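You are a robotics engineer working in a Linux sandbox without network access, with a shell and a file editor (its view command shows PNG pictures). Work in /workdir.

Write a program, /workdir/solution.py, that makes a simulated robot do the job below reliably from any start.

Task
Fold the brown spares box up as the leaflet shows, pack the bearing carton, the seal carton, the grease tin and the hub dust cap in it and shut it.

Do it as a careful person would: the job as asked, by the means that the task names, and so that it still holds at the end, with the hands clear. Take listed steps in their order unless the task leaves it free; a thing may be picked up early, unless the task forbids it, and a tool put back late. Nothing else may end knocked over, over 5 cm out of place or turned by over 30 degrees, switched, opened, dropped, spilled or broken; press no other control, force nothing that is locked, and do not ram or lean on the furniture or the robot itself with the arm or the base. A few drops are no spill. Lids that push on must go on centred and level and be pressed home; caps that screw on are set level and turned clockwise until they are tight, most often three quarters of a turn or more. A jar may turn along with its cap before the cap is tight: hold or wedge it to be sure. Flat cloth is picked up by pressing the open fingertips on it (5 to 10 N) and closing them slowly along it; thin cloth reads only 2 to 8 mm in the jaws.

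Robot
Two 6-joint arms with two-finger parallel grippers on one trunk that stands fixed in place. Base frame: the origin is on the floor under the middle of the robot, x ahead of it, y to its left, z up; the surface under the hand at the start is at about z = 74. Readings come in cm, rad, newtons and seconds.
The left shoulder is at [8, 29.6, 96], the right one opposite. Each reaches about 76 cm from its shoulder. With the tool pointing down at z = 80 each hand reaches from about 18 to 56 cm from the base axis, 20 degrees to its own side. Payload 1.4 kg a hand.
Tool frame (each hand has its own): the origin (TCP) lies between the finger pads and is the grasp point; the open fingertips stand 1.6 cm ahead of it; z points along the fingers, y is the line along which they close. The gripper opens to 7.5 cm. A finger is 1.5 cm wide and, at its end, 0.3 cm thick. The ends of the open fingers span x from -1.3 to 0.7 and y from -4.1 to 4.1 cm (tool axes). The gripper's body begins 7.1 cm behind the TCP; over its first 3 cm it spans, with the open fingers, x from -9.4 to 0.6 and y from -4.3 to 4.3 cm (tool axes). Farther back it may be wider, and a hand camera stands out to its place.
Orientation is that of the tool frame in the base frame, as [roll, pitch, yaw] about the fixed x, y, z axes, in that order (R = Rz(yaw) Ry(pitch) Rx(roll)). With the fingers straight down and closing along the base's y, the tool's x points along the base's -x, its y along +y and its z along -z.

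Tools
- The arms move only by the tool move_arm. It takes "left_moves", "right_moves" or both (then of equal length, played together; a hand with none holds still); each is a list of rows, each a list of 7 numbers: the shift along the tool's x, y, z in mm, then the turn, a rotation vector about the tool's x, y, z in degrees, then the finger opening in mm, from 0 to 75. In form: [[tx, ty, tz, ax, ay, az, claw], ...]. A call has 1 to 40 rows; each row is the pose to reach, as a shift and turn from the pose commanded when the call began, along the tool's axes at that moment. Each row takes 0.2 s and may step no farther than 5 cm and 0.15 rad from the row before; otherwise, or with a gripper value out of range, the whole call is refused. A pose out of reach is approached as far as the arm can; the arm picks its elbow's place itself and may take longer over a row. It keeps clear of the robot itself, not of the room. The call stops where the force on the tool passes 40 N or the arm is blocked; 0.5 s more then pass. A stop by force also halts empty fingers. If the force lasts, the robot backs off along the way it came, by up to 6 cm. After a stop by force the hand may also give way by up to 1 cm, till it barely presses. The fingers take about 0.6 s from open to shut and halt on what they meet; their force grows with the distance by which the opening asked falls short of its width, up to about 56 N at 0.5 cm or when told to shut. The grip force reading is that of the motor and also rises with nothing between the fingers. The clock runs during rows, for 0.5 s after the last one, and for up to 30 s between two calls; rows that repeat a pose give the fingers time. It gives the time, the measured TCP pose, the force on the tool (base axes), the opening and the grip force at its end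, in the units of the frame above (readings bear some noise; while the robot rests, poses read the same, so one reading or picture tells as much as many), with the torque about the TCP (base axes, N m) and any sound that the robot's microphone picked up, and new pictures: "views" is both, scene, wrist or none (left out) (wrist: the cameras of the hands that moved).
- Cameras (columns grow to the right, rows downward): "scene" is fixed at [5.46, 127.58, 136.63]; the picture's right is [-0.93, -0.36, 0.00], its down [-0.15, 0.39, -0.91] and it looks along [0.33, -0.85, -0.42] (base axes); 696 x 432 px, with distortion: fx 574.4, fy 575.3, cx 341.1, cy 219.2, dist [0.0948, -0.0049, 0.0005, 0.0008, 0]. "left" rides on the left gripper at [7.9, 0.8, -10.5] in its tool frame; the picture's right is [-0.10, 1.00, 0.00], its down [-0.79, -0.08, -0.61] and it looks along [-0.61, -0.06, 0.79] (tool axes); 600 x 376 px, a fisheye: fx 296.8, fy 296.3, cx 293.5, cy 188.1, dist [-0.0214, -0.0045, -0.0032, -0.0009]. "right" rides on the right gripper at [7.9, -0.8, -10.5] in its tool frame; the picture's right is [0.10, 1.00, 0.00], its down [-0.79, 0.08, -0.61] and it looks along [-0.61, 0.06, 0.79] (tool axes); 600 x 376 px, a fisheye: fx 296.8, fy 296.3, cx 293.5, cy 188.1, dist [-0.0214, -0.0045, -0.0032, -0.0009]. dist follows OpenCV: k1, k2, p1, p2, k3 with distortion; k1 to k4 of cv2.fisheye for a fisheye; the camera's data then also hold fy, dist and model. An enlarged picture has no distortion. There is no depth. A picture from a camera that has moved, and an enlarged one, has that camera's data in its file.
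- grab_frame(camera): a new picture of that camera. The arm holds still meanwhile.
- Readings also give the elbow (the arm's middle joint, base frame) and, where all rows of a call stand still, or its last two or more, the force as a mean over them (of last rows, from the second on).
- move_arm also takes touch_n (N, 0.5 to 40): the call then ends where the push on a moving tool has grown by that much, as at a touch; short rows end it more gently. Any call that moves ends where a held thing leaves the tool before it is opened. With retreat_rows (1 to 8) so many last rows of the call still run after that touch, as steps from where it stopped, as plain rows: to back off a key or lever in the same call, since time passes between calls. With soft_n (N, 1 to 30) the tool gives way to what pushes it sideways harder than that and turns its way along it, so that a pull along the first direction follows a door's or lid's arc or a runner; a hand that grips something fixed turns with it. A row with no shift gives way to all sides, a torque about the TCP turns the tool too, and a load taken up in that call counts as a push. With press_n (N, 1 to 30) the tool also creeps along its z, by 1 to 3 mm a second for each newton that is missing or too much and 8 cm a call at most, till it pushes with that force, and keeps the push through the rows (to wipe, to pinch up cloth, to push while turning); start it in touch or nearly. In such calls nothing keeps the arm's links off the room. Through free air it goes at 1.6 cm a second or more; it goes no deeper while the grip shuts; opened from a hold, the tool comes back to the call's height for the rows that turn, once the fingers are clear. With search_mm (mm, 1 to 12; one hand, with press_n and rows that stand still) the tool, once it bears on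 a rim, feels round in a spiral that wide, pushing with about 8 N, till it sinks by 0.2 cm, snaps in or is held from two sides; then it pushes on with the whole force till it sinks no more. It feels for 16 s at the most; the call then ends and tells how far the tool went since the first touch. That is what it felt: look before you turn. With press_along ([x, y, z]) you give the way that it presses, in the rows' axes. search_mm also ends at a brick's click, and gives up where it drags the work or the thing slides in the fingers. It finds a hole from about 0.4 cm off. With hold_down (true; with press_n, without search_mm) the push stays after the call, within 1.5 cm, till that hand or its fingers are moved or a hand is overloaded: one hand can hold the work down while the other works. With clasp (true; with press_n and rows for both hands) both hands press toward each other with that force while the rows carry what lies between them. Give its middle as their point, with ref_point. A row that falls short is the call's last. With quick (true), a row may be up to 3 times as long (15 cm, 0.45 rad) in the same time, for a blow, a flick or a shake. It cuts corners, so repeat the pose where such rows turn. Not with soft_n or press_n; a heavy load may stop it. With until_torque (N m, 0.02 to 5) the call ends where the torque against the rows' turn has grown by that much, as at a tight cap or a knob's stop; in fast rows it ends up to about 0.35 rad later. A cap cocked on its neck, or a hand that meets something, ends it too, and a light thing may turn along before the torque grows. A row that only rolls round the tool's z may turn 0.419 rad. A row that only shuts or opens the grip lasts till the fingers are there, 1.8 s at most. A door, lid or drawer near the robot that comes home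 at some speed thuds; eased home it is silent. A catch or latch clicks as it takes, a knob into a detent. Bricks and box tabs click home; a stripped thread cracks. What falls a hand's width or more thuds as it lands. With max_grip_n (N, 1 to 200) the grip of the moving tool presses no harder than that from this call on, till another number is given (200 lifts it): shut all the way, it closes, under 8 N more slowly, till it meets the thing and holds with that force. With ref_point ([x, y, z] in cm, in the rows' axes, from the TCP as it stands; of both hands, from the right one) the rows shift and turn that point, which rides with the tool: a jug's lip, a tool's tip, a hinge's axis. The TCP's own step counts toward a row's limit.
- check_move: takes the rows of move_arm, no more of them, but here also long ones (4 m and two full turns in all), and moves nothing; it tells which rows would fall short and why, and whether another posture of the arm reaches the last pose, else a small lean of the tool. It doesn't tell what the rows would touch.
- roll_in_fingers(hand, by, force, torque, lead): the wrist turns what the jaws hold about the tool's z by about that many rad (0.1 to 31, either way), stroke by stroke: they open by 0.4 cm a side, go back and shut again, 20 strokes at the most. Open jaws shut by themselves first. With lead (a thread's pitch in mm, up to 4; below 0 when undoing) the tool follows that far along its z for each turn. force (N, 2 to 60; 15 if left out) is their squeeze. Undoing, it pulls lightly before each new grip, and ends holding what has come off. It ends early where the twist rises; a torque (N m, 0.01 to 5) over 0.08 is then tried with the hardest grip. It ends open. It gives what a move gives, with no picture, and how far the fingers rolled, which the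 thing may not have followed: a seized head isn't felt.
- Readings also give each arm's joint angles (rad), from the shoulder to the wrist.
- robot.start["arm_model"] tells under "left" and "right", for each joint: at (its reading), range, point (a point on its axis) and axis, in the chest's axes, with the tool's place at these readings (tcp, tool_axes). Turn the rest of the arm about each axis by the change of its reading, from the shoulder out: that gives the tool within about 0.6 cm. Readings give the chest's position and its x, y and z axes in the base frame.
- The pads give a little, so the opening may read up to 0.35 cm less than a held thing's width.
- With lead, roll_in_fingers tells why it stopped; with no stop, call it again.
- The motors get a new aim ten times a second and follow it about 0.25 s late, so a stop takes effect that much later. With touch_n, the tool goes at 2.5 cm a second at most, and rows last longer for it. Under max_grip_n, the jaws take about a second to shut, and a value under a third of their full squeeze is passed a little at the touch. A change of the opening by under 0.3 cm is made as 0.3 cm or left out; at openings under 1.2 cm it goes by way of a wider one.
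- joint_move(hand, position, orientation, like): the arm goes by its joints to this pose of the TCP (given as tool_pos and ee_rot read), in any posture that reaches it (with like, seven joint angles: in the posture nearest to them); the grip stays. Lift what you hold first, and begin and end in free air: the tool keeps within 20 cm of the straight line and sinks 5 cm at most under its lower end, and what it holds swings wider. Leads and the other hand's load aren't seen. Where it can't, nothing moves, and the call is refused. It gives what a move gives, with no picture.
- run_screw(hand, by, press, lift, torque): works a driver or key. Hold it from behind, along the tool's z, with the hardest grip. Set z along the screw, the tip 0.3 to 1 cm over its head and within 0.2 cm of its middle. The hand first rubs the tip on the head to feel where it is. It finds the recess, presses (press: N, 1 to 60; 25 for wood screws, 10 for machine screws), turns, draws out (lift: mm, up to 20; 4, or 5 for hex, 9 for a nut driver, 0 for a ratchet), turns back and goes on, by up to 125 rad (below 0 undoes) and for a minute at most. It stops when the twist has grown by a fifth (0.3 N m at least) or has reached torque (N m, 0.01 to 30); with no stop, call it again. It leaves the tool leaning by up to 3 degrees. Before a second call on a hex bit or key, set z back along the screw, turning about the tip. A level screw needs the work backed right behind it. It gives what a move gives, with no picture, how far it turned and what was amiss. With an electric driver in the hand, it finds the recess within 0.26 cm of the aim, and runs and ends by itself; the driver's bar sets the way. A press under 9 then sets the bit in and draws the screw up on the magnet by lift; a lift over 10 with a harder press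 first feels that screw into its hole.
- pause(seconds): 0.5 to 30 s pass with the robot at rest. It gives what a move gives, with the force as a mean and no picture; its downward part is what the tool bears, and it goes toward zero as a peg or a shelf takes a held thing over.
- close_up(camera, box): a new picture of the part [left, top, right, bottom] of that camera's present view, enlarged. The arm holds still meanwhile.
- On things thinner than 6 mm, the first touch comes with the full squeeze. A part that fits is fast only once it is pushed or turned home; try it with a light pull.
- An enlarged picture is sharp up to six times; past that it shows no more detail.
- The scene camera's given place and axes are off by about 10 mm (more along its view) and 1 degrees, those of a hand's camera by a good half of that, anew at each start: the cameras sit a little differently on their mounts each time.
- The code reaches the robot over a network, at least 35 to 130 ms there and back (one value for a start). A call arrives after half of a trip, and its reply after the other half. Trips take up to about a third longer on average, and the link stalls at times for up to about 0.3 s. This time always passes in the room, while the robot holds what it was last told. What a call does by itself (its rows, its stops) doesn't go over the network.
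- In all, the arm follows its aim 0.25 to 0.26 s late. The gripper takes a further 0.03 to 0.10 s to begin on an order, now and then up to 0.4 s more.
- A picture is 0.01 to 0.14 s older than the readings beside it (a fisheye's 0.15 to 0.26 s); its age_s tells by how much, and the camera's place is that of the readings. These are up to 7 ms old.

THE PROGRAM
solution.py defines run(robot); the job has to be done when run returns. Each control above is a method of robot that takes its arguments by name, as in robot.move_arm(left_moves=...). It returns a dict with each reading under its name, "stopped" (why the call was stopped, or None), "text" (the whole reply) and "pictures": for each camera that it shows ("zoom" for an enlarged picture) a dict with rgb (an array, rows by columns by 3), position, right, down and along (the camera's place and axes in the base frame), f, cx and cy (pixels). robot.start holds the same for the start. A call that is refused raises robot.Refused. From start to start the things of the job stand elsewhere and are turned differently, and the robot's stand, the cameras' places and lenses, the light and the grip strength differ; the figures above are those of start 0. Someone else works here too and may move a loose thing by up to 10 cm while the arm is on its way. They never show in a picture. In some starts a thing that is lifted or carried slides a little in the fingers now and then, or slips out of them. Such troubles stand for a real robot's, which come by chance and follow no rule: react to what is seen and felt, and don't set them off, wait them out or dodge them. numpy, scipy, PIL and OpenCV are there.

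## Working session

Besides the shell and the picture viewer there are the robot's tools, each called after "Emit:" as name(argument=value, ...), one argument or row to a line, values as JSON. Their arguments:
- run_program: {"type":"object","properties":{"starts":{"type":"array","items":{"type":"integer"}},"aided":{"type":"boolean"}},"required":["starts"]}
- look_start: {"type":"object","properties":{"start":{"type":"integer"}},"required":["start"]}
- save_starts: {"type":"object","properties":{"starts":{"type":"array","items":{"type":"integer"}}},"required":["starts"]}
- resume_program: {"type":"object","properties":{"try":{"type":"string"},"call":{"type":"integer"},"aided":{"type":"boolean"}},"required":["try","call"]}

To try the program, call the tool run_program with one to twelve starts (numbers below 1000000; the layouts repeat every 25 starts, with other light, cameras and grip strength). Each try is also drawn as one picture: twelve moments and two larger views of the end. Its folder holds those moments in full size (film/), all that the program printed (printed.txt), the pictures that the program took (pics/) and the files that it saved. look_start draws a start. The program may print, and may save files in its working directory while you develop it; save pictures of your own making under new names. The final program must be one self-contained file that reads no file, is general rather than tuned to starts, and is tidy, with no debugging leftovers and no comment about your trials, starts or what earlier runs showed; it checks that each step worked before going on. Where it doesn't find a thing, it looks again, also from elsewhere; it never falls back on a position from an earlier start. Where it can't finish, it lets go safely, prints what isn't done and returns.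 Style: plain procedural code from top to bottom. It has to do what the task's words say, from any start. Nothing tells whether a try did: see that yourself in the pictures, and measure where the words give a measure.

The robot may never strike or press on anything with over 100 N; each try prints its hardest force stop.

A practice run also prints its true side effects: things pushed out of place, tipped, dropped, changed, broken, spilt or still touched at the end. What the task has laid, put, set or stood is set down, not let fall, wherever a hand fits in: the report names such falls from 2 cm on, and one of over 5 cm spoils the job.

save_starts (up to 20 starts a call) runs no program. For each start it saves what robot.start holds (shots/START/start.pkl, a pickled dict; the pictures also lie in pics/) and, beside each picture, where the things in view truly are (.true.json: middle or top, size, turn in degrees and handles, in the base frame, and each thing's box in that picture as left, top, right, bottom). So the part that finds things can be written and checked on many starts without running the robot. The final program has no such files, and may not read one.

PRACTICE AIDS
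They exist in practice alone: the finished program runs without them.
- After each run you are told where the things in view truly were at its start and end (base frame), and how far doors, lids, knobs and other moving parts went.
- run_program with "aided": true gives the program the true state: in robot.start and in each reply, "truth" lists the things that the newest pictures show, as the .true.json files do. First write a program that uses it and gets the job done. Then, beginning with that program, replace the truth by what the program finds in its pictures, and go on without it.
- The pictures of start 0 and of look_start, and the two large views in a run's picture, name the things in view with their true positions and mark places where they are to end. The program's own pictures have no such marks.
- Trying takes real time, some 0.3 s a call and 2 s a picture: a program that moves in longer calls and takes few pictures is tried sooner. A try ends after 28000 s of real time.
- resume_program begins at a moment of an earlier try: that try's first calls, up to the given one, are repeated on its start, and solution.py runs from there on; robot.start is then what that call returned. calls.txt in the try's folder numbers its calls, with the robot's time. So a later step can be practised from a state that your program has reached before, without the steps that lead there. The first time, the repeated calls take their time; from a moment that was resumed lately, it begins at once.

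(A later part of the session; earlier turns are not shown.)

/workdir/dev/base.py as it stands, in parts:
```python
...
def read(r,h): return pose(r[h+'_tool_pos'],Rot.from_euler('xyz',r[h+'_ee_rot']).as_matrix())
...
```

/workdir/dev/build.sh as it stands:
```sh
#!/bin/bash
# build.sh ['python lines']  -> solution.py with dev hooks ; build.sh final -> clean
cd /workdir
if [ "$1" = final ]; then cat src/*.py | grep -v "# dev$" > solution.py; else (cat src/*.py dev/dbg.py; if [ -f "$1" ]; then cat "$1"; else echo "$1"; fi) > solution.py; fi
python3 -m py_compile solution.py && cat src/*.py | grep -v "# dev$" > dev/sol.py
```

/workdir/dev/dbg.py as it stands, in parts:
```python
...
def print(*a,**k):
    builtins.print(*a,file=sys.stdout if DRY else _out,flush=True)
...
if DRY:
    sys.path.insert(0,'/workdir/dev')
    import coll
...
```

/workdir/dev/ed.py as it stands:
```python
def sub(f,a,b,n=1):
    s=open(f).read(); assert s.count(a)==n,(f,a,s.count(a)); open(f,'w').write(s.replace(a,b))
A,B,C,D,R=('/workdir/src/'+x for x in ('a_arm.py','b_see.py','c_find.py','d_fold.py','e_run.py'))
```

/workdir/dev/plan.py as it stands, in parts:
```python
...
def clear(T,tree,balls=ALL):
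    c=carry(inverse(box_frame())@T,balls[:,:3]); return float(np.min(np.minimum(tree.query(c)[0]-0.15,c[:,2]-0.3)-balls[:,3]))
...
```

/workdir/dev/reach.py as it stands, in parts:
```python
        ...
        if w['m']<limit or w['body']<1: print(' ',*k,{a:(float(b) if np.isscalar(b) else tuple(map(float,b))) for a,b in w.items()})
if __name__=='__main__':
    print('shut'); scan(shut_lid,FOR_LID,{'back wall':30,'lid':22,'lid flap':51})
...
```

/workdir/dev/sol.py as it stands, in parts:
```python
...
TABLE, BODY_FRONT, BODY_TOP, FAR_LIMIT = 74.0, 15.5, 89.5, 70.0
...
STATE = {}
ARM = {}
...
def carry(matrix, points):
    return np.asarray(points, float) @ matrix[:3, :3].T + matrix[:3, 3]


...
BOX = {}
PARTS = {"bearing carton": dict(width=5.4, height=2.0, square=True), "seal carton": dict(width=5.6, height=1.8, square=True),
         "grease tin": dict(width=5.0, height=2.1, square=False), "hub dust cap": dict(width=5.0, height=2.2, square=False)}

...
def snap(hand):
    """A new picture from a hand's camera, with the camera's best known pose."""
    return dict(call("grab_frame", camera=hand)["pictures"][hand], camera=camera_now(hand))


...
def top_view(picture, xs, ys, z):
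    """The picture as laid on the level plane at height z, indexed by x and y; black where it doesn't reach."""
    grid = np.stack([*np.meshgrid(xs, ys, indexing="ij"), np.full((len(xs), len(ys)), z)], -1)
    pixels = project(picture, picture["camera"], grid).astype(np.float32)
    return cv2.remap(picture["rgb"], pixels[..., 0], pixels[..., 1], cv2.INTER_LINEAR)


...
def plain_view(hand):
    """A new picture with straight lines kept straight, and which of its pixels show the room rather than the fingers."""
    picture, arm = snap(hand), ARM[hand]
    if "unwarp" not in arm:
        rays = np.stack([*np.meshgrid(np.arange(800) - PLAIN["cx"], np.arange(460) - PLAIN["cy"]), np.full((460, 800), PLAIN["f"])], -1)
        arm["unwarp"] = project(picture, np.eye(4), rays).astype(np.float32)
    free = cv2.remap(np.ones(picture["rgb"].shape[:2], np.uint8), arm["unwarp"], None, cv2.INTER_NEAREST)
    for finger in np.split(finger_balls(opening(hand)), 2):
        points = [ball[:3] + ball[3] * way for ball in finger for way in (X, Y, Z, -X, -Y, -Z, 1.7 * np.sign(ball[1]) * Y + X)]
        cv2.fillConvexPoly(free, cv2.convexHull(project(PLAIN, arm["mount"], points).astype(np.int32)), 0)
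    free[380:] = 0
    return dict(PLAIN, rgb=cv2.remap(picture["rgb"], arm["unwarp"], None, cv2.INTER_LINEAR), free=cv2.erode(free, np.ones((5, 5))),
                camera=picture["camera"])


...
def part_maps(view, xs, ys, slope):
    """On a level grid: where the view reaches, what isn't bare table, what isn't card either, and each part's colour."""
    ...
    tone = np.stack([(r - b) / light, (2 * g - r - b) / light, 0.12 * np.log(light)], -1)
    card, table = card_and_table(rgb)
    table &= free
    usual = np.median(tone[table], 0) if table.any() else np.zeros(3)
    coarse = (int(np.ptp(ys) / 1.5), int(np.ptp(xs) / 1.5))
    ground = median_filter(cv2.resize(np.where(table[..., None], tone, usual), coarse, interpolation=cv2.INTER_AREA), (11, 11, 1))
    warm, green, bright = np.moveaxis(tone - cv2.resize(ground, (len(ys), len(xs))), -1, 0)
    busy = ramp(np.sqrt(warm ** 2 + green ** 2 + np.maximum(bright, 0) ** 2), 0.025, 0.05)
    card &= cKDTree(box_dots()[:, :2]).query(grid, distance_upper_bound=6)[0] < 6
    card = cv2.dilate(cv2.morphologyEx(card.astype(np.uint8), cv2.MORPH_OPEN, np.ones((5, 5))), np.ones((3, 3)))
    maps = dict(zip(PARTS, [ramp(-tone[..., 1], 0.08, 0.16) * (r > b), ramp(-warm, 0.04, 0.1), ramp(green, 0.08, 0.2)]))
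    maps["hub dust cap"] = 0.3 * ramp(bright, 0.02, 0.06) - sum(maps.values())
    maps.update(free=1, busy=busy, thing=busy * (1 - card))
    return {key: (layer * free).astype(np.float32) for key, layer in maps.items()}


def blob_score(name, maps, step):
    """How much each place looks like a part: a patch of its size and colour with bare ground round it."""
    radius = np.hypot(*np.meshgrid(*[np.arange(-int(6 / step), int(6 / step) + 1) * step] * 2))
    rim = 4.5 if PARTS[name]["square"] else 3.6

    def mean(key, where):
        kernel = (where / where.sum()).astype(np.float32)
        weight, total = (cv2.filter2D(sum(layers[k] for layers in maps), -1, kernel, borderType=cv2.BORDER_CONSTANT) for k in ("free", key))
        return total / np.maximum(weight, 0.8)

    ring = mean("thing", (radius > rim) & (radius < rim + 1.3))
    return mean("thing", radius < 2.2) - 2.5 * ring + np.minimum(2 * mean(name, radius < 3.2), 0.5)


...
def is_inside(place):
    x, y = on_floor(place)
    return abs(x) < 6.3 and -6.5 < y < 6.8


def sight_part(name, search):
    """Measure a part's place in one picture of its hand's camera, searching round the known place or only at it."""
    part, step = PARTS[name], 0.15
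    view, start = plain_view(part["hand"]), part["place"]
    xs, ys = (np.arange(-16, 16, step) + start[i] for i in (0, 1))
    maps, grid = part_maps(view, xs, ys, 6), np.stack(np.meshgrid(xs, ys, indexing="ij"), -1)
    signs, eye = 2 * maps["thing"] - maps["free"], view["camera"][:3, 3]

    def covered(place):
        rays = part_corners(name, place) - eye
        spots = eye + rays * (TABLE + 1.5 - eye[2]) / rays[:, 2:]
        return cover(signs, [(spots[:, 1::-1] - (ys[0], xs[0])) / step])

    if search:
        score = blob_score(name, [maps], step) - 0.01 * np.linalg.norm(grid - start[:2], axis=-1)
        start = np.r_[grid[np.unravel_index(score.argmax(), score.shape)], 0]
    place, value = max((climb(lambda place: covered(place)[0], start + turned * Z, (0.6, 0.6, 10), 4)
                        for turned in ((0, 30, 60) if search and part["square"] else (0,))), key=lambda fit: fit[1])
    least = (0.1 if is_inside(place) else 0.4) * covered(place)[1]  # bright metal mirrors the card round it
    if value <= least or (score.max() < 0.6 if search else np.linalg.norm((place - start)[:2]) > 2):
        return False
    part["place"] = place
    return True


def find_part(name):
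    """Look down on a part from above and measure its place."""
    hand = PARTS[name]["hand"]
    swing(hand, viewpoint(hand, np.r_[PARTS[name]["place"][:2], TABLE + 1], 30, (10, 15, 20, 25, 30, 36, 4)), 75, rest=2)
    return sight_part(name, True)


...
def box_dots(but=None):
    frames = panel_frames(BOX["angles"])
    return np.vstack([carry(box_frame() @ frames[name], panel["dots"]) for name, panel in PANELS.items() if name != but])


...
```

View /tmp/a.png

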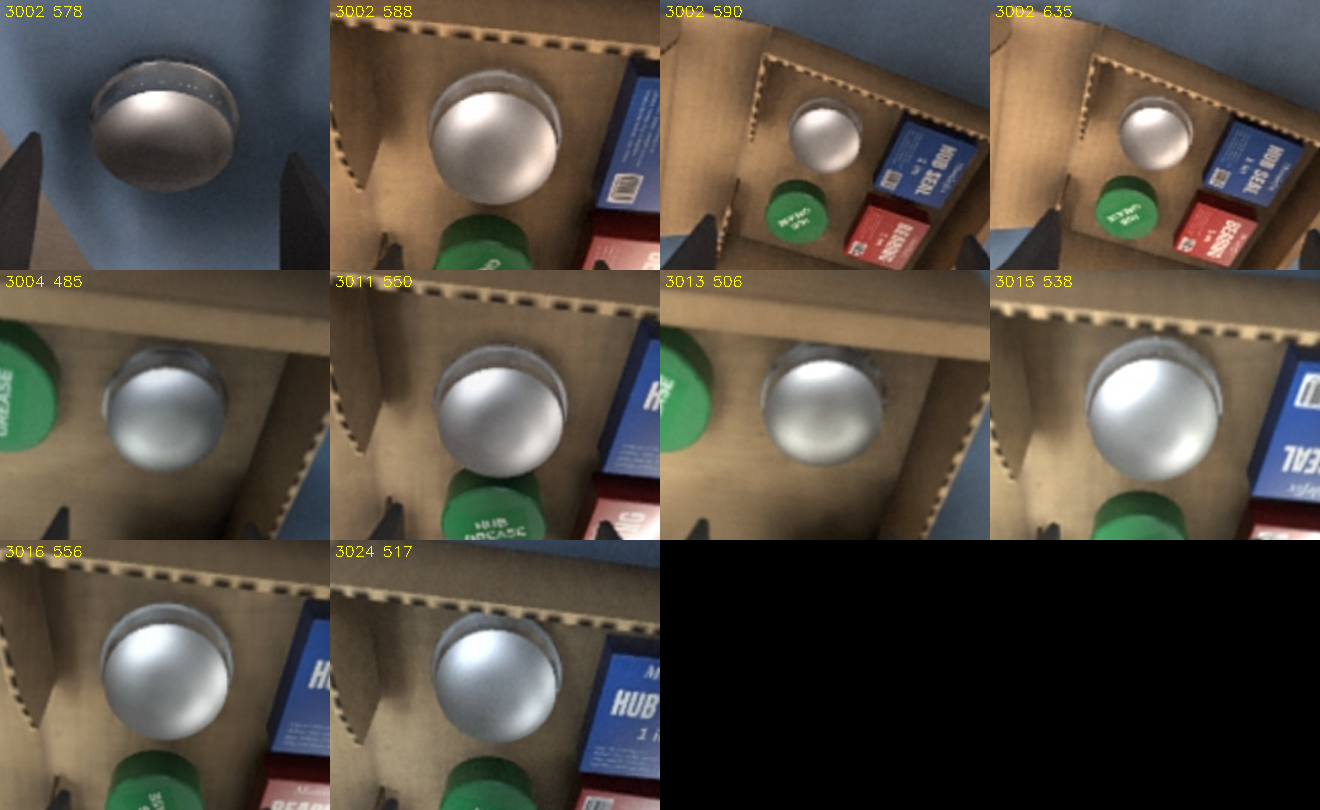

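```bash
cd /workdir; cat > dev/replay.py <<'E'
# offline replay of the surveys in logged runs
import sys,pickle,glob,os; sys.path.insert(0,'/workdir/dev')
import sol; from sol import *
def load(run):
    d=pickle.load(open(f'/workdir/runs/{run}/log.pkl','rb')); m=pickle.load(open(f'/workdir/runs/{run}/marks.pkl','rb'))['marks']
    n0=min(m); s=m[n0]
    ARM.clear(); ARM.update(s['ARM']); BOX.clear(); BOX.update(s['BOX']); STATE.update(s['STATE'])
    for k in PARTS: PARTS[k]={a:b for a,b in PARTS[k].items() if a in('width','height','square')}
    shots=[e for e in d['log'] if e['n']>n0 and e['name']=='grab_frame' and e['args']['camera']!='scene'][:8]
    truth={}
    for e in d['log']:
        if e['n']<=shots[-1]['n']:
            for x in e['r'].get('truth') or []: truth[x['name']]=x
    G=s['STATE']['gauge']; true={k:carry(G,[*truth[k]['centre'][:2],TABLE])[:2] for k in PARTS if k in truth}
    views=[]
    for e in shots:
        h=e['args']['camera']; STATE['reading']=e['r']; sol.snap=lambda hand,e=e:dict(e['r']['pictures'][hand],camera=e['cams'][hand])
        views.append(plain_view(h))
    return views,true
if __name__=='__main__':
    os.makedirs('/tmp/surveys',exist_ok=True)
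    for run in sorted(glob.glob('/workdir/runs/06[0-9]_start*')):
        run=os.path.basename(run)
        if os.path.exists(f'/tmp/surveys/{run}.pkl') or not os.path.exists(f'/workdir/runs/{run}/log.pkl') or run[:3] in('065','066'): continue
        try: v,t=load(run)
        except Exception as e: print(run,repr(e)); continue
        pickle.dump(dict(views=v,true=t,box=dict(BOX)),open(f'/tmp/surveys/{run}.pkl','wb'))
E
python3 dev/replay.py; ls /tmp/surveys | wc -l; cat > /tmp/v.py <<'E'
import sys,pickle,glob; sys.path.insert(0,'/workdir/dev')
import sol; from sol import *
d=pickle.load(open('/tmp/surveys/068_start3019.pkl','rb')); BOX.update(d['box'])
xs, ys = np.arange(14, 96, 0.4), np.arange(-72, 72, 0.4)
maps=[part_maps(dict(v,free=v['free'].copy()),xs,ys,1.7) for v in d['views']]
W=sum(m['free'] for m in maps)
rgb=sum(top_view(v,xs,ys,TABLE+1.5)*m['free'][...,None] for v,m in zip(d['views'],maps))/np.maximum(W,1)[...,None]
th=sum(m['thing'] for m in maps)/np.maximum(W,1); sc=blob_score('hub dust cap',maps,0.4)
g=lambda a:np.repeat(np.clip(a*255,0,255)[...,None],3,2)
im=np.vstack([np.hstack([rgb[::-1,::-1],g(th)[::-1,::-1]]),np.hstack([g(sc/1.4)[::-1,::-1],g(W/6)[::-1,::-1]])]).astype(np.uint8)
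cv2.imwrite('/tmp/a.png',cv2.resize(im,None,fx=2,fy=2)[...,::-1])
E
python3 /tmp/v.py
```

```text
060_start0 KeyError('left_opening')
060_start1 KeyError('left_opening')
060_start2 KeyError('left_opening')
060_start3 ValueError('min() iterable argument is empty')
060_start4 KeyError('left_opening')
060_start5 KeyError('left_opening')
060_start6 KeyError('left_opening')
060_start7 KeyError('left_opening')
061_start10 KeyError('left_opening')
061_start11 KeyError('left_opening')
061_start3 KeyError('left_opening')
061_start5 KeyError('left_opening')
061_start7 KeyError('left_opening')
061_start8 KeyError('left_opening')
061_start9 KeyError('left_opening')
062_start1 KeyError('left_opening')
062_start10 KeyError('left_opening')
062_start11 KeyError('left_opening')
062_start12 KeyError('left_opening')
062_start15 KeyError('left_opening')
062_start16 KeyError('left_opening')
062_start19 KeyError('left_opening')
062_start6 KeyError('left_opening')
063_start13 KeyError('left_opening')
063_start14 KeyError('left_opening')
063_start17 KeyError('left_opening')
063_start18 KeyError('left_opening')
063_start20 KeyError('left_opening')
063_start21 KeyError('left_opening')
063_start22 KeyError('left_opening')
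063_start23 KeyError('left_opening')
063_start24 KeyError('left_opening')
067_start2001 KeyError('left_opening')
067_start2005 KeyError('left_opening')
067_start2006 KeyError('left_opening')
067_start2010 KeyError('left_opening')
067_start2012 KeyError('left_opening')
067_start2019 KeyError('left_opening')
067_start2021 KeyError('left_opening')
067_start2022 KeyError('left_opening')
068_start3002 KeyError('left_opening')
068_start3004 KeyError('left_opening')
068_start3011 KeyError('left_opening')
068_start3013 KeyError('left_opening')
068_start3015 KeyError('left_opening')
068_start3016 KeyError('left_opening')
068_start3019 KeyError('left_opening')
068_start3024 KeyError('left_opening')
0Traceback (most recent call last):
  File "/tmp/v.py", line 3, in <module>
    d=pickle.load(open('/tmp/surveys/068_start3019.pkl','rb')); BOX.update(d['box'])
                  ~~~~^^^^^^^^^^^^^^^^^^^^^^^^^^^^^^^^^^^^^^^
FileNotFoundError: [Errno 2] No such file or directory: '/tmp/surveys/068_start3019.pkl'
```

View /tmp/a.png

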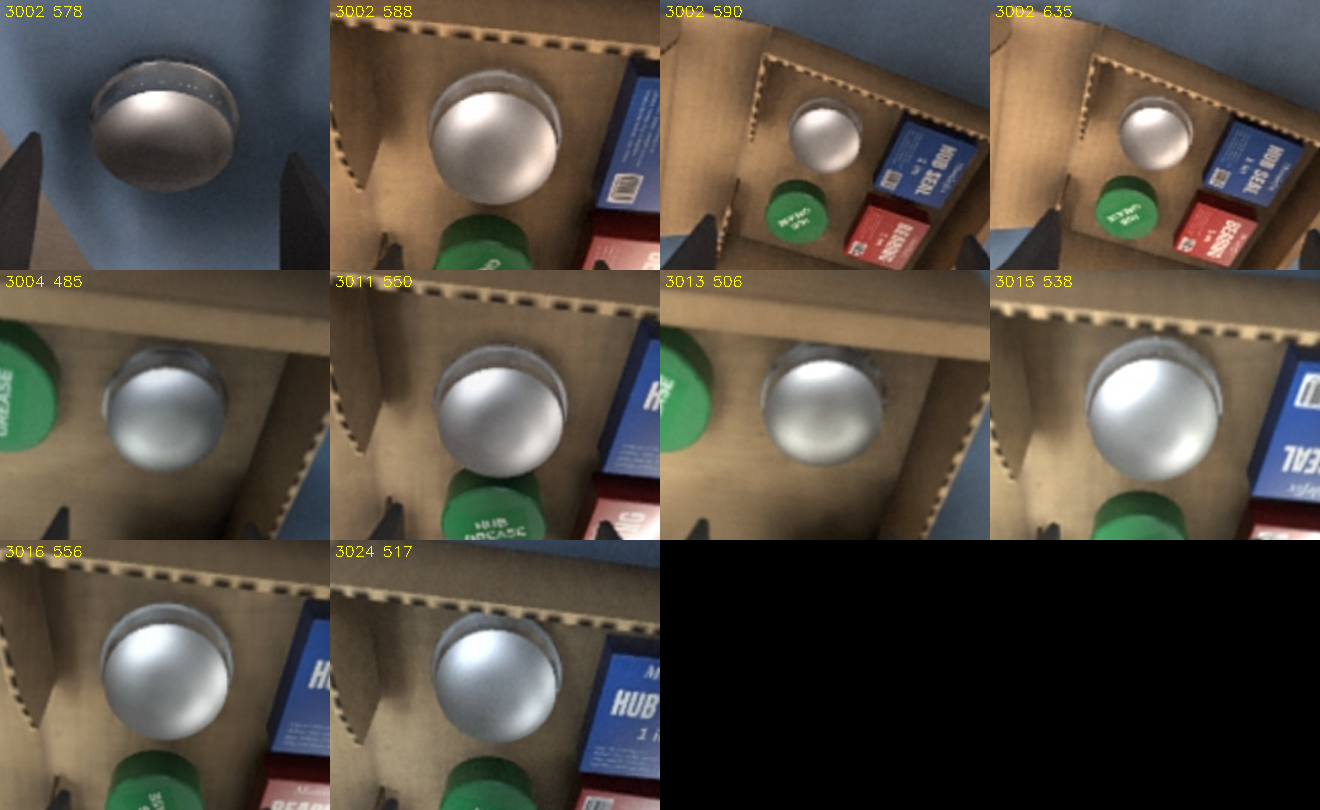

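```bash
cd /workdir; sed -i "s/STATE\['reading'\]=e\['r'\];/STATE['reading']=[l['r'] for l in d['log'] if l['n']<e['n'] and 'left_opening' in l['r']][-1];/" dev/replay.py; python3 dev/replay.py; ls /tmp/surveys | wc -l; python3 /tmp/v.py
```

```text
060_start3 ValueError('min() iterable argument is empty')
47
```

View /tmp/a.png

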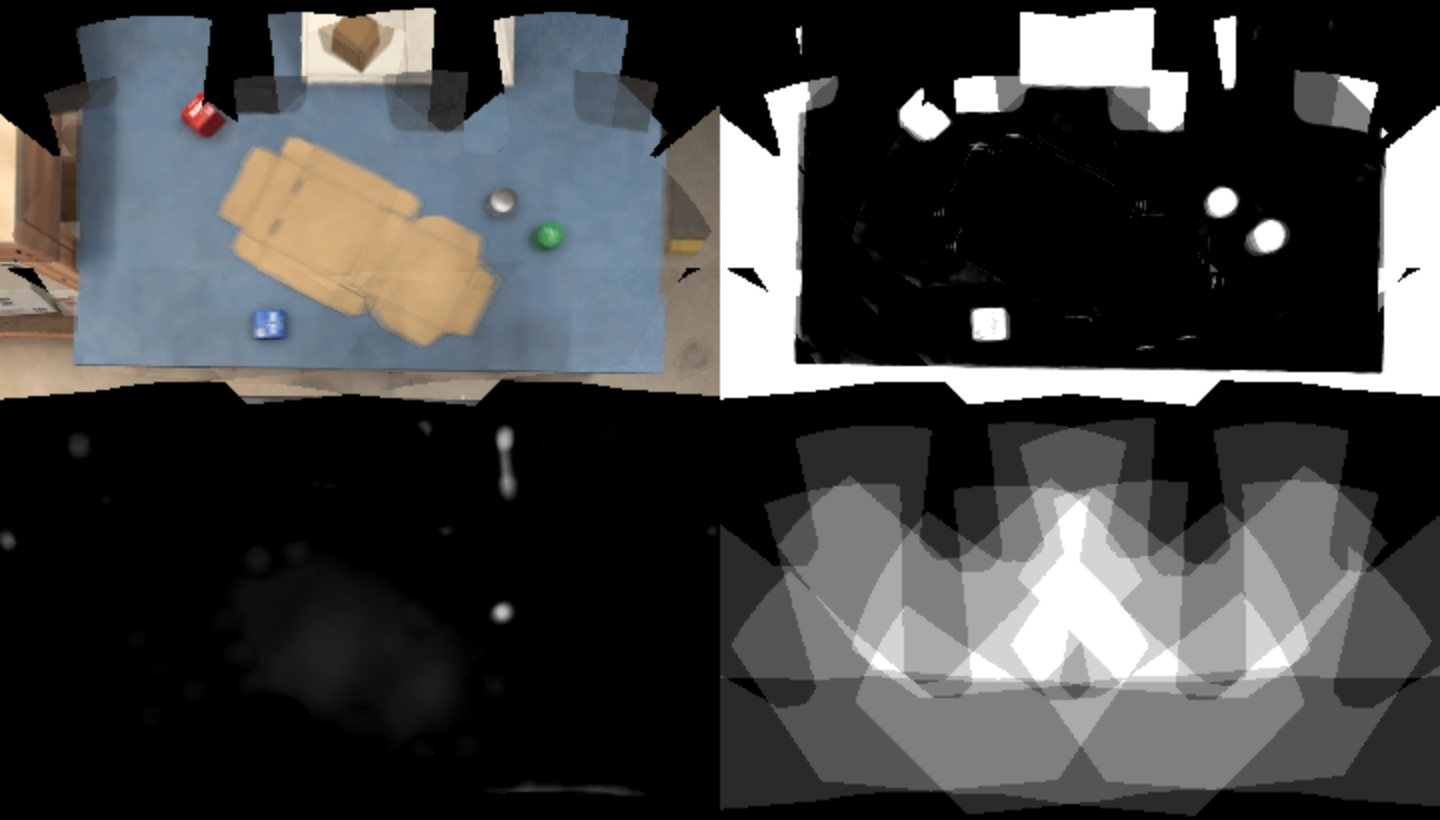

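```bash
cd /workdir; cat > dev/survey_test.py <<'E'
import sys,pickle,glob,os; sys.path.insert(0,'/workdir/dev')
os.environ['OMP_NUM_THREADS']='1'
import sol; from sol import *
from multiprocessing import Pool
cv2.setNumThreads(1)
def one(f):
    d=pickle.load(open(f,'rb')); BOX.update(d['box'])
    xs, ys = np.arange(14, 86, 0.4), np.arange(-72, 72, 0.4); grid = np.stack(np.meshgrid(xs, ys, indexing="ij"), -1)
    maps=[part_maps(v,xs,ys,1.7) for v in d['views']]; out=[]
    for name in PARTS:
        if name not in d['true']: continue
        sc=blob_score(name,maps,0.4); dist={k:np.linalg.norm(grid-p,axis=-1) for k,p in d['true'].items()}
        far=np.min(list(dist.values()),0)>5; false=np.where(far,sc,-9); i=np.unravel_index(false.argmax(),sc.shape)
        out.append((name,os.path.basename(f)[:-4],sc[dist[name]<2.5].max(),false.max(),grid[i].round().tolist(),d['true'][name].round().tolist(),max(sc[dist[k]<3].max() for k in dist if k!=name)))
    return out
if __name__=='__main__':
    R=sum(Pool(os.cpu_count()).map(one,sorted(glob.glob('/tmp/surveys/*.pkl'))),[])
    for name in PARTS:
        r=[x for x in R if x[0]==name]; print(name,len(r),'true min %.2f med %.2f, false max %.2f'%(min(x[2] for x in r),np.median([x[2] for x in r]),max(x[3] for x in r)))
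        for x in sorted(r,key=lambda x:x[2]-x[3])[:5]: print('   ',x[1],'%.2f false %.2f'%x[2:4],x[4],'true at',x[5],'other part %.2f'%x[6])
E
nproc; time python3 dev/survey_test.py
```

```text
2
bearing carton 47 true min 1.10 med 1.34, false max 0.94
    068_start3019 1.23 false 0.94 [82.0, -30.0] true at [73.0, 32.0] other part 1.00
    062_start12 1.10 false 0.74 [82.0, -30.0] true at [74.0, 20.0] other part 1.00
    061_start8 1.19 false 0.75 [74.0, -63.0] true at [59.0, 34.0] other part 1.00
    067_start2021 1.18 false 0.70 [84.0, -54.0] true at [54.0, 39.0] other part 1.00
    067_start2019 1.16 false 0.67 [70.0, 28.0] true at [73.0, 32.0] other part 1.00
seal carton 47 true min 1.21 med 1.42, false max 0.94
    068_start3019 1.47 false 0.94 [82.0, -30.0] true at [31.0, 18.0] other part 1.00
    067_start2001 1.47 false 0.83 [84.0, 58.0] true at [56.0, 20.0] other part 1.00
    062_start6 1.36 false 0.72 [84.0, 55.0] true at [71.0, 27.0] other part 1.00
    067_start2006 1.38 false 0.73 [16.0, -22.0] true at [71.0, 27.0] other part 1.00
    063_start13 1.36 false 0.71 [84.0, 55.0] true at [36.0, 29.0] other part 1.00
grease tin 47 true min 1.15 med 1.29, false max 0.79
    063_start18 1.15 false 0.67 [72.0, -62.0] true at [67.0, -38.0] other part 0.96
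    068_start3019 1.29 false 0.79 [82.0, -30.0] true at [49.0, -38.0] other part 0.98
    068_start3013 1.15 false 0.64 [15.0, 21.0] true at [65.0, -38.0] other part 0.97
    060_start6 1.26 false 0.70 [84.0, 55.0] true at [45.0, -43.0] other part 0.99
    067_start2006 1.29 false 0.71 [84.0, 55.0] true at [45.0, -43.0] other part 1.00
hub dust cap 47 true min 0.99 med 1.09, false max 1.11
    068_start3019 1.08 false 1.11 [82.0, -30.0] true at [56.0, -29.0] other part -0.38
    062_start12 1.16 false 1.08 [83.0, -30.0] true at [31.0, -44.0] other part -0.53
    067_start2012 1.16 false 1.07 [83.0, -30.0] true at [31.0, -44.0] other part -0.56
    063_start14 1.17 false 0.92 [72.0, 29.0] true at [34.0, -23.0] other part -0.31
    062_start10 1.07 false 0.80 [84.0, 32.0] true at [46.0, -36.0] other part -0.56
real	0m10.095s
user	0m17.442s
sys	0m1.491s
```

```bash
cd /workdir; cat > /tmp/v.py <<'E'
import sys,pickle,glob; sys.path.insert(0,'/workdir/dev')
import sol; from sol import *
ims=[]
for run,i in (('068_start3019',2),('068_start3019',7),('063_start14',3),('063_start14',6)):
    v=pickle.load(open(f'/tmp/surveys/{run}.pkl','rb'))['views'][i]; im=v['rgb'].copy()
    cv2.drawContours(im,cv2.findContours(v['free'],cv2.RETR_LIST,cv2.CHAIN_APPROX_NONE)[0],-1,(255,255,0),1); ims.append(im)
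cv2.imwrite('/tmp/a.png',np.vstack([np.hstack(ims[:2]),np.hstack(ims[2:])])[...,::-1])
E
python3 /tmp/v.py
```

```text
(no output)
```

View /tmp/a.png

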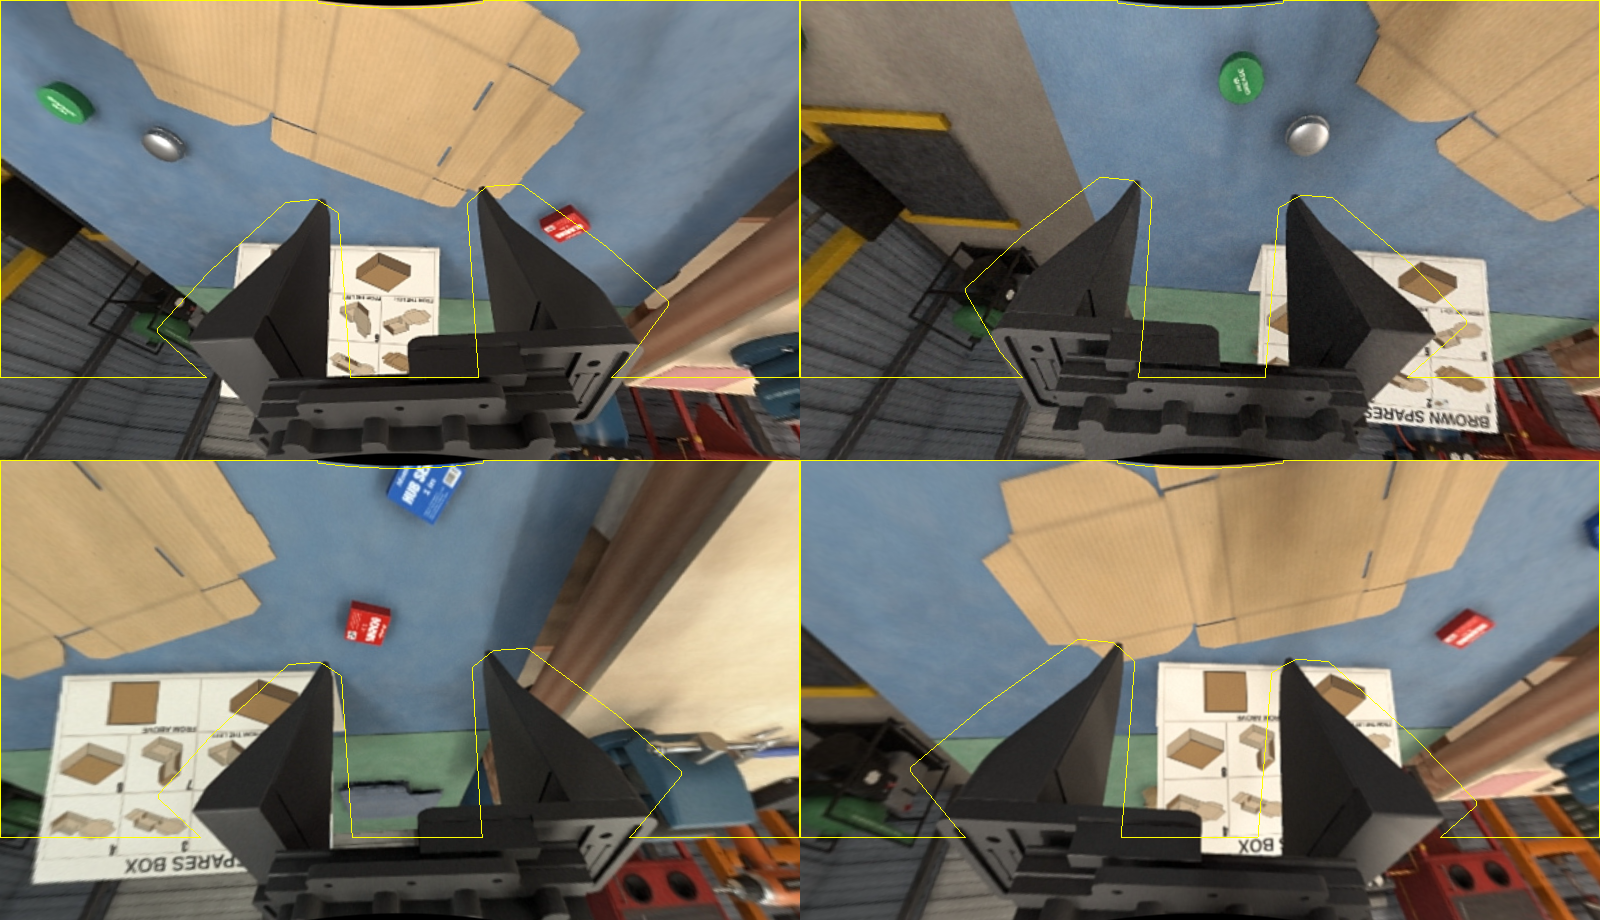

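```bash
cd /workdir; python3 - <<'E'
import sys; sys.path.insert(0,'/workdir/dev')
from ed import *
sub(C,"    free[380:] = 0\n","    free[380:] = free[312:, 280:520] = 0\n")
sub(C,'''    def mean(key, where):
        kernel = (where / where.sum()).astype(np.float32)
        weight, total = (cv2.filter2D(sum(layers[k] for layers in maps), -1, kernel, borderType=cv2.BORDER_CONSTANT) for k in ("free", key))
        return total / np.maximum(weight, 0.8)

    ring = mean("thing", (radius > rim) & (radius < rim + 1.3))
    return mean("thing", radius < 2.2) - 2.5 * ring + np.minimum(2 * mean(name, radius < 3.2), 0.5)
''','''    ring, total = (radius > rim) & (radius < rim + 1.3), {key: sum(layers[key] for layers in maps) for key in ("free", "thing", name)}

    def spread(layer, where):
        return cv2.filter2D(layer.astype(np.float32), -1, where / where.sum(), borderType=cv2.BORDER_CONSTANT)

    def mean(key, where):
        return spread(total[key], where) / np.maximum(spread(total["free"], where), 0.8)

    unseen = 1 - spread(total["free"] > 0, ring)
    return mean("thing", radius < 2.2) - 2.5 * mean("thing", ring) - 0.8 * unseen + np.minimum(2 * mean(name, radius < 3.2), 0.5)
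''')
sub(C,'''    rim = 4.5 if PARTS[name]["square"] else 3.6

    ring, total''','''    rim = 4.5 if PARTS[name]["square"] else 3.6
    ring, total''')
sub(C,'''    card &= cKDTree(box_dots()[:, :2]).query(grid, distance_upper_bound=6)[0] < 6
''','''    card &= free & (cKDTree(box_dots()[:, :2]).query(grid, distance_upper_bound=6)[0] < 6)
    if card.any():  # in warm light bright metal is brownish too, but paler
        card &= tone[..., 0] > 0.6 * np.median(tone[card, 0])
''')
E
dev/build.sh ''; rm /tmp/surveys/*; python3 dev/replay.py; python3 dev/survey_test.py
cat > dev/sight_test.py <<'E'
import sys,pickle,glob,os; sys.path.insert(0,'/workdir/dev')
os.environ['OMP_NUM_THREADS']='1'
import sol; from sol import *
from multiprocessing import Pool
cv2.setNumThreads(1)
src=open('/workdir/src/c_find.py').read(); i=src.index('def sight_part'); exec(src[i:src.index('def find_part')],sol.__dict__)
def one(run):
    f=f'/tmp/sights/{run}.pkl'
    if not os.path.exists(f):
        d=pickle.load(open(f'/workdir/runs/{run}/log.pkl','rb')); pickle.dump([s for s in d['seen'] if s['kind']=='part' and s['true'] is not None],open(f,'wb'))
    out=[]
    for s in pickle.load(open(f,'rb')):
        BOX.update(s['before']); PARTS.update(pickle.loads(pickle.dumps(s['parts']))); name=s['name']; v=s['views'][0]
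        if v['free'].ndim==3: v['free']=v['free'][...,0]
        v['free'][312:,280:520]=0
        search=v['camera'][2,3]>TABLE+27; rec={}
        sol.plain_view=lambda hand:v; sol.judge_part=lambda n,vw,p,sc,q:rec.update(p=p,sc=sc,q=q)
        off=np.linalg.norm((PARTS[name]['place']-s['true'])[:2]); ok=sol.sight_part(name,search)
        out.append((run,s['n'],name,search,is_inside(s['true']),ok,rec['sc'],rec['q'],np.linalg.norm((rec['p']-s['true'])[:2]),off))
    return out
if __name__=='__main__':
    os.makedirs('/tmp/sights',exist_ok=True)
    R=sum(Pool(2).map(one,[os.path.basename(os.path.dirname(r)) for r in sorted(glob.glob('/workdir/runs/0[67][%s]_start*/log.pkl'%sys.argv[1]))]),[])
    for name in PARTS:
        for search in (0,1):
            for inside in (0,1):
                r=[x for x in R if x[2]==name and x[3]==search and x[4]==inside and x[9]<(14 if search else 2)]
                if r: a=np.array([x[5:9] for x in r],float); print(name,'search'*search or 'close ','in '*inside or 'out',len(r),'ok',int(a[:,0].sum()),'score min %.2f q min %.2f med %.2f err max %.1f med %.1f'%(a[:,1].min(),a[:,2].min(),np.median(a[:,2]),a[:,3].max(),np.median(a[:,3])),[(x[0][-8:],x[1]) for x in r if not x[5]][:4])
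    print('moved:',[(x[0][-8:],x[1],x[2][:4],x[5],round(x[7],2),round(x[8],1)) for x in R if x[9]>=(14 if x[3] else 2)])
E
time python3 dev/sight_test.py 2378
```

```text
060_start3 ValueError('min() iterable argument is empty')
bearing carton 47 true min -0.14 med 1.32, false max 0.66
    067_start2012 -0.14 false 0.37 [72.0, -29.0] true at [74.0, 20.0] other part 1.00
    062_start12 0.79 false 0.45 [71.0, -29.0] true at [74.0, 20.0] other part 1.00
    067_start2019 1.10 false 0.60 [69.0, 28.0] true at [73.0, 32.0] other part 1.00
    062_start19 1.16 false 0.66 [69.0, 28.0] true at [73.0, 32.0] other part 1.00
    068_start3019 1.03 false 0.51 [82.0, -30.0] true at [73.0, 32.0] other part 1.00
seal carton 47 true min 1.21 med 1.42, false max 0.58
    062_start6 1.25 false 0.58 [67.0, 24.0] true at [71.0, 27.0] other part 1.00
    060_start6 1.27 false 0.52 [67.0, 24.0] true at [71.0, 27.0] other part 1.00
    067_start2006 1.36 false 0.55 [67.0, 24.0] true at [71.0, 27.0] other part 1.00
    062_start19 1.38 false 0.48 [70.0, 57.0] true at [31.0, 18.0] other part 1.00
    063_start14 1.44 false 0.52 [71.0, 28.0] true at [43.0, 44.0] other part 1.00
grease tin 47 true min 1.01 med 1.29, false max 0.41
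    060_start0 1.01 false 0.21 [74.0, 39.0] true at [68.0, -26.0] other part 1.00
    067_start2006 1.29 false 0.36 [76.0, -25.0] true at [45.0, -43.0] other part 1.00
    067_start2019 1.25 false 0.31 [69.0, 56.0] true at [49.0, -38.0] other part 0.98
    063_start22 1.15 false 0.20 [57.0, -31.0] true at [65.0, -42.0] other part 0.97
    068_start3019 1.29 false 0.33 [82.0, -30.0] true at [49.0, -38.0] other part 0.98
hub dust cap 47 true min 0.99 med 1.08, false max 0.76
    067_start2021 1.10 false 0.71 [75.0, 24.0] true at [44.0, -26.0] other part -0.67
    063_start14 1.17 false 0.76 [72.0, 29.0] true at [34.0, -23.0] other part -0.31
    068_start3019 1.08 false 0.65 [82.0, -30.0] true at [56.0, -29.0] other part -0.38
    062_start12 1.16 false 0.68 [72.0, -29.0] true at [31.0, -44.0] other part -0.41
    067_start2022 1.05 false 0.57 [72.0, -26.0] true at [40.0, -35.0] other part -0.67
bearing carton close  out 67 ok 67 score min 0.00 q min 0.98 med 1.00 err max 0.8 med 0.3 []
bearing carton close  in  15 ok 15 score min 0.00 q min 0.57 med 0.86 err max 0.8 med 0.6 []
bearing carton search out 73 ok 73 score min 1.31 q min 0.99 med 1.00 err max 0.9 med 0.2 []
bearing carton search in  8 ok 8 score min 1.36 q min 0.56 med 0.81 err max 0.5 med 0.3 []
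seal carton close  out 63 ok 63 score min 0.00 q min 0.89 med 0.95 err max 0.5 med 0.2 []
seal carton close  in  15 ok 15 score min 0.00 q min 0.57 med 0.80 err max 1.4 med 0.8 []
seal carton search out 65 ok 65 score min 1.43 q min 0.94 med 0.99 err max 0.7 med 0.2 []
seal carton search in  8 ok 8 score min 0.81 q min 0.87 med 0.95 err max 0.7 med 0.3 []
grease tin close  out 62 ok 62 score min 0.00 q min 0.96 med 0.99 err max 1.0 med 0.3 []
grease tin close  in  15 ok 15 score min 0.00 q min 0.72 med 0.84 err max 1.0 med 0.6 []
grease tin search out 66 ok 66 score min 1.32 q min 0.99 med 1.00 err max 0.8 med 0.2 []
grease tin search in  8 ok 8 score min 1.32 q min 0.71 med 0.81 err max 0.7 med 0.5 []
hub dust cap close  out 65 ok 65 score min 0.00 q min 0.58 med 0.79 err max 0.9 med 0.3 []
hub dust cap close  in  15 ok 15 score min 0.00 q min 0.63 med 0.75 err max 1.0 med 0.5 []
hub dust cap search out 69 ok 69 score min 0.98 q min 0.81 med 0.95 err max 0.7 med 0.3 []
hub dust cap search in  17 ok 17 score min 0.90 q min 0.61 med 0.67 err max 0.5 med 0.3 []
moved: [('_start10', 481, 'grea', False, 0.96, np.float64(0.9)), ('_start19', 69, 'grea', False, 0.55, np.float64(0.4)), ('_start14', 83, 'hub ', False, 0.0, np.float64(11.4)), ('_start18', 69, 'grea', False, 1.0, np.float64(0.1)), ('_start20', 69, 'seal', False, 0.58, np.float64(0.2)), ('_start22', 97, 'hub ', False, 0.77, np.float64(0.2)), ('_start24', 457, 'bear', False, 0.81, np.float64(0.4)), ('tart2005', 82, 'hub ', False, 0.55, np.float64(0.3)), ('tart2022', 69, 'grea', False, 0.94, np.float64(0.4)), ('tart3011', 97, 'hub ', False, 0.0, np.float64(14.2)), ('tart3016', 106, 'seal', False, 0.8, np.float64(0.1)), ('tart3019', 98, 'hub ', False, 1.0, np.float64(40.2)), ('tart3019', 123, 'hub ', False, 1.0, np.float64(39.0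)), ('tart3019', 148, 'hub ', False, 1.0, np.float64(38.9)), ('tart3019', 173, 'hub ', False, 1.0, np.float64(39.0)), ('tart3019', 198, 'hub ', False, 1.0, np.float64(39.5))]
real	0m38.110s
user	0m52.386s
sys	0m1.826s
```

```bash
cd /workdir; grep -B8 -A6 'cut short: out of reach' runs/068_start3015/out.txt | cut -c1-330; grep -h 'shut:' runs/068*/out.txt | cut -c1-150;  grep -h 'shutting the lid:' runs/068*/out.txt | cut -c1-150
```

```text
left_ee_rot: [-3.068, 0.578, 2.365]
left_wrist_force: [-0.7, -0.6, 1.4]
left_torque: [-0.02, 0.02, -0.02]
left_opening: 3.0
left_finger_force: 0.0
left_joint angles: [0.049, 0.255, 0.0, 2.409, 0.073, 1.14, -0.661]
left_elbow: [14.68, 29.6, 121.5]
lef
Trying again: a move was cut short: out of reach.
[352] t848 the far lid wing: 30.8,17.8,-134 err 0.2,-0.2,-0.4 sh 0.98 fW=0(nan)
  way far lid wing left [0, 1] 14 -3.5 6
    check left [-0.2  0.2  0.2] gain 664
    (364) pinched: box 31.1,17.5,-135 fW=61 | l tip(-8.0 21.1 0.1) F(0 0 -12) o3.98
cut short: stopped in row 9 (left hand): the held thing left the tool; the commanded pose is now the measured one
[372] t889 the far lid wing: 30.9,17.9,-134 err 0.2,-0.2,-0.4 sh 0.98 fW=26(29)
    (538) shut: box 39.2,-1.8,-24 nBe=90 fBe=90 top=89 inn=90 flap=87 |
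    (572) shut: box 39.4,2.6,-157 nBe=90 top=88 inn=92 lid=92 flap=87 fW=92 |
    (560) shut: box 39.1,-1.8,-24 nBe=90 fBe=90 top=88 inn=91 flap=87 |
    (560) shut: box 38.9,1.3,-158 nBe=90 top=89 inn=91 flap=87 |
    (578) shut: box 38.5,1.1,-156 nBe=90 top=88 inn=91 flap=87 |
    (539) shut: box 39.2,1.9,-159 nBe=90 top=87 inn=92 flap=87 |
[537] t1290 shutting the lid: 39.3,-1.7,-24 err 0.1,0.1,-0.4 sh 0.94 nBe=97(90) fBe=97(90) B=90(88) lid=90(92) flap=50(87)
[547] t1314 shutting the lid: 39.2,-1.7,-24 err -0.0,0.2,-0.5 sh 0.93 nBe=97(90) fBe=97(90) B=91(88) lid=90(94) flap=75(85)
[571] t1363 shutting the lid: 39.0,2.5,-157 err 0.1,0.0,-0.8 sh 0.95 nBe=97(90) fBe=97(90) B=88(88) lid=104(92) flap=51(87)
[581] t1388 shutting the lid: 38.9,2.6,-157 err 0.0,0.1,-0.2 sh 0.96 nBe=97(90) B=89(88) lid=104(94) flap=66(85)
[559] t1397 shutting the lid: 39.3,-1.7,-23 err 0.1,0.1,0.5 sh 0.96 nBe=97(90) fBe=97(90) B=89(88) lid=90(92) flap=46(87)
[569] t1422 shutting the lid: 39.3,-1.6,-23 err 0.1,0.1,0.2 sh 0.96 nBe=97(90) fBe=97(90) B=90(88) lid=90(94) flap=74(85)
[559] t1330 shutting the lid: 38.9,2.1,-157 err 0.1,0.1,0.4 sh 0.97 nBe=97(90) B=86(88) lid=91(92) flap=50(87)
[569] t1354 shutting the lid: 38.8,2.0,-157 err -0.0,0.0,0.2 sh 0.95 nBe=97(90) B=86(88) lid=91(94) flap=66(85)
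[577] t1417 shutting the lid: 38.7,1.7,-155 err -0.1,0.1,0.8 sh 0.95 nBe=97(90) fBe=97(90) B=87(88) lid=92(92) flap=50(87)
[587] t1443 shutting the lid: 38.7,1.7,-155 err -0.1,0.0,0.6 sh 0.94 nBe=97(90) B=88(88) lid=97(94) flap=71(85)
[538] t1292 shutting the lid: 39.2,2.4,-158 err 0.1,0.2,-0.1 sh 0.95 nBe=97(90) B=87(88) lid=93(92) flap=53(87)
[548] t1316 shutting the lid: 39.1,2.5,-159 err 0.0,0.2,-0.7 sh 0.92 nBe=97(90) B=86(88) lid=92(94) flap=68(85)
```

```bash
cd /workdir; grep -B22 -A3 'cut short: out of reach' runs/068_start3015/out.txt | head -16 | cut -c1-330; dev/L 068_start3015 336 350; python3 - <<'E'
import pickle
d=pickle.load(open('/workdir/runs/068_start3015/log.pkl','rb'))
for e in d['log']:
    if 'out of reach' in e['r'].get('text',''): print(e['n'],[l[:400] for l in e['r']['text'].splitlines() if 'out of reach' in l])
E
grep -c 'out of reach' runs/06[237]*/out.txt | grep -v ':0'
```

```text
    (304) front up: box 40.1,4.2,164 nFe=90 fFe=90 fS=87 F=90 inn=16 | l tip(0.1 -8.4 9.3) F(-0 3 5) o0.27
[310] t759 the front wall: 40.2,4.8,164 err 0.1,-0.1,-0.9 sh 0.98 F=41(43) inn=52(49)
    check left [-0.2 -0.   0.3] gain 528
    (321) pinched: box 40.2,4.2,163 F=91 top=57 inn=122 | l tip(4.5 -9.0 2.3) F(0 0 -7) o0.82
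  ~ 325 heard: click, click
    (326) cycle 7.5: box 40.2,4.3,163 F=90 top=84 inn=95 | l tip(-6.0 -8.9 5.1) F(0 0 -24) o1.36
    (329) cycle 7: box 40.2,4.3,164 F=90 top=90 inn=90 | l tip(-6.0 -8.9 5.1) F(0 0 -24) o1.33
    (332) cycle 6: box 40.2,4.3,164 F=90 top=90 inn=89 | l tip(-6.0 -9.0 5.1) F(1 0 -24) o1.29
[339] t817 the front wall: 40.2,5.0,164 err 0.2,-0.0,-0.8 sh 0.98 F=90(90) inn=96(90)
  way near side left [0, 1] -15 4 4.1
  way far side left [0, 1] 30 0 5.8
    check left [-0. -0.  0.] gain 6
cut short: time_s: 835.5
left_tool_pos: [37.11, 24.0, 79.43]
left_ee_rot: [-3.068, 0.578, 2.365]
left_wrist_force: [-0.7, -0.6, 1.4]
336 t813 r 14 tip 9.2 18.1 24.1 aim 9.1 18.1 24.4 rot 0 -0 0 F -3 -2 2 o 0.0 q 0.74 -0.12 1.87 1.07 1.57 -0.01 
337 t817 l 15 tip 9.9 -5.0 25.1 aim 9.9 -4.9 25.1 rot -0 -0 0 F -7 1 3 o 3.0 q 0.56 0.02 1.70 1.11 1.31 -0.64 
340 t822 r 15 tip 0.1 45.1 23.8 aim 0.1 44.7 24.0 rot 2 -1 0 F 6 -1 -3 o 0.0 q -0.36 0.06 1.72 1.42 1.59 -0.03 
341 t826 l 16 tip -8.9 -1.8 8.6 aim -8.9 -1.7 8.5 rot -0 0 -0 F 8 -1 1 o 3.51 q 0.44 1.08 0.74 1.28 1.01 -1.42 
343 t830 l 9 tip -8.6 0.3 3.6 aim -8.6 0.0 3.4 rot -0 0 -0 F -3 1 4 o 0.2 q 0.48 1.11 0.89 1.08 1.00 -1.37 
344 t834 l 20 tip -9.1 0.6 3.9 aim -8.6 -0.0 3.4 rot 1 1 -0 F -1 1 6 o 0.2 q 0.05 0.26 2.41 0.07 1.14 -0.66 
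345 t836 l 5 tip -9.1 0.6 3.8 aim -9.0 -2.5 7.8 rot 1 1 0 F 1 -0 1 o 3.0 q 0.05 0.26 2.41 0.07 1.14 -0.66 
346 t837 l 6 tip -9.4 -2.5 6.4 aim -9.4 -1.5 7.3 rot 1 1 1 F -2 2 -2 o 4.52 q -0.03 0.09 2.47 0.19 1.11 -0.73 
347 t839 l 5 tip -9.2 -2.7 11.3 aim -9.4 -1.5 12.3 rot 1 1 1 F 1 1 -4 o 4.52 q -0.03 -0.05 2.38 0.42 1.12 -0.73 
348 t840 l 0 tip -10.3 -1.3 13.3 aim -9.4 -1.5 12.3 rot 2 2 1 F 2 -3 -1 o 4.52 q -0.02 -0.05 2.29 0.47 1.12 -0.73 
349 t843 l 13 tip 5.0 -7.9 25.0 aim 4.9 -7.9 25.1 rot 0 0 -0 F -3 -0 -4 o 4.52 q 0.60 -0.53 2.11 1.17 1.55 0.04 
350 t848 r 18 tip 13.1 14.0 24.0 aim 12.9 13.9 24.4 rot -0 -0 -0 F 9 1 -4 o 0.0 q 0.79 0.29 1.42 1.16 1.34 -0.63 
345 ["left hand out of reach, approached as far as the arm can: row 1 (row 1: the arm can't take that pose from this posture; short by 0.0 cm and 0.052 rad)"]
runs/062_start19/out.txt:1
runs/067_start2019/out.txt:1
```

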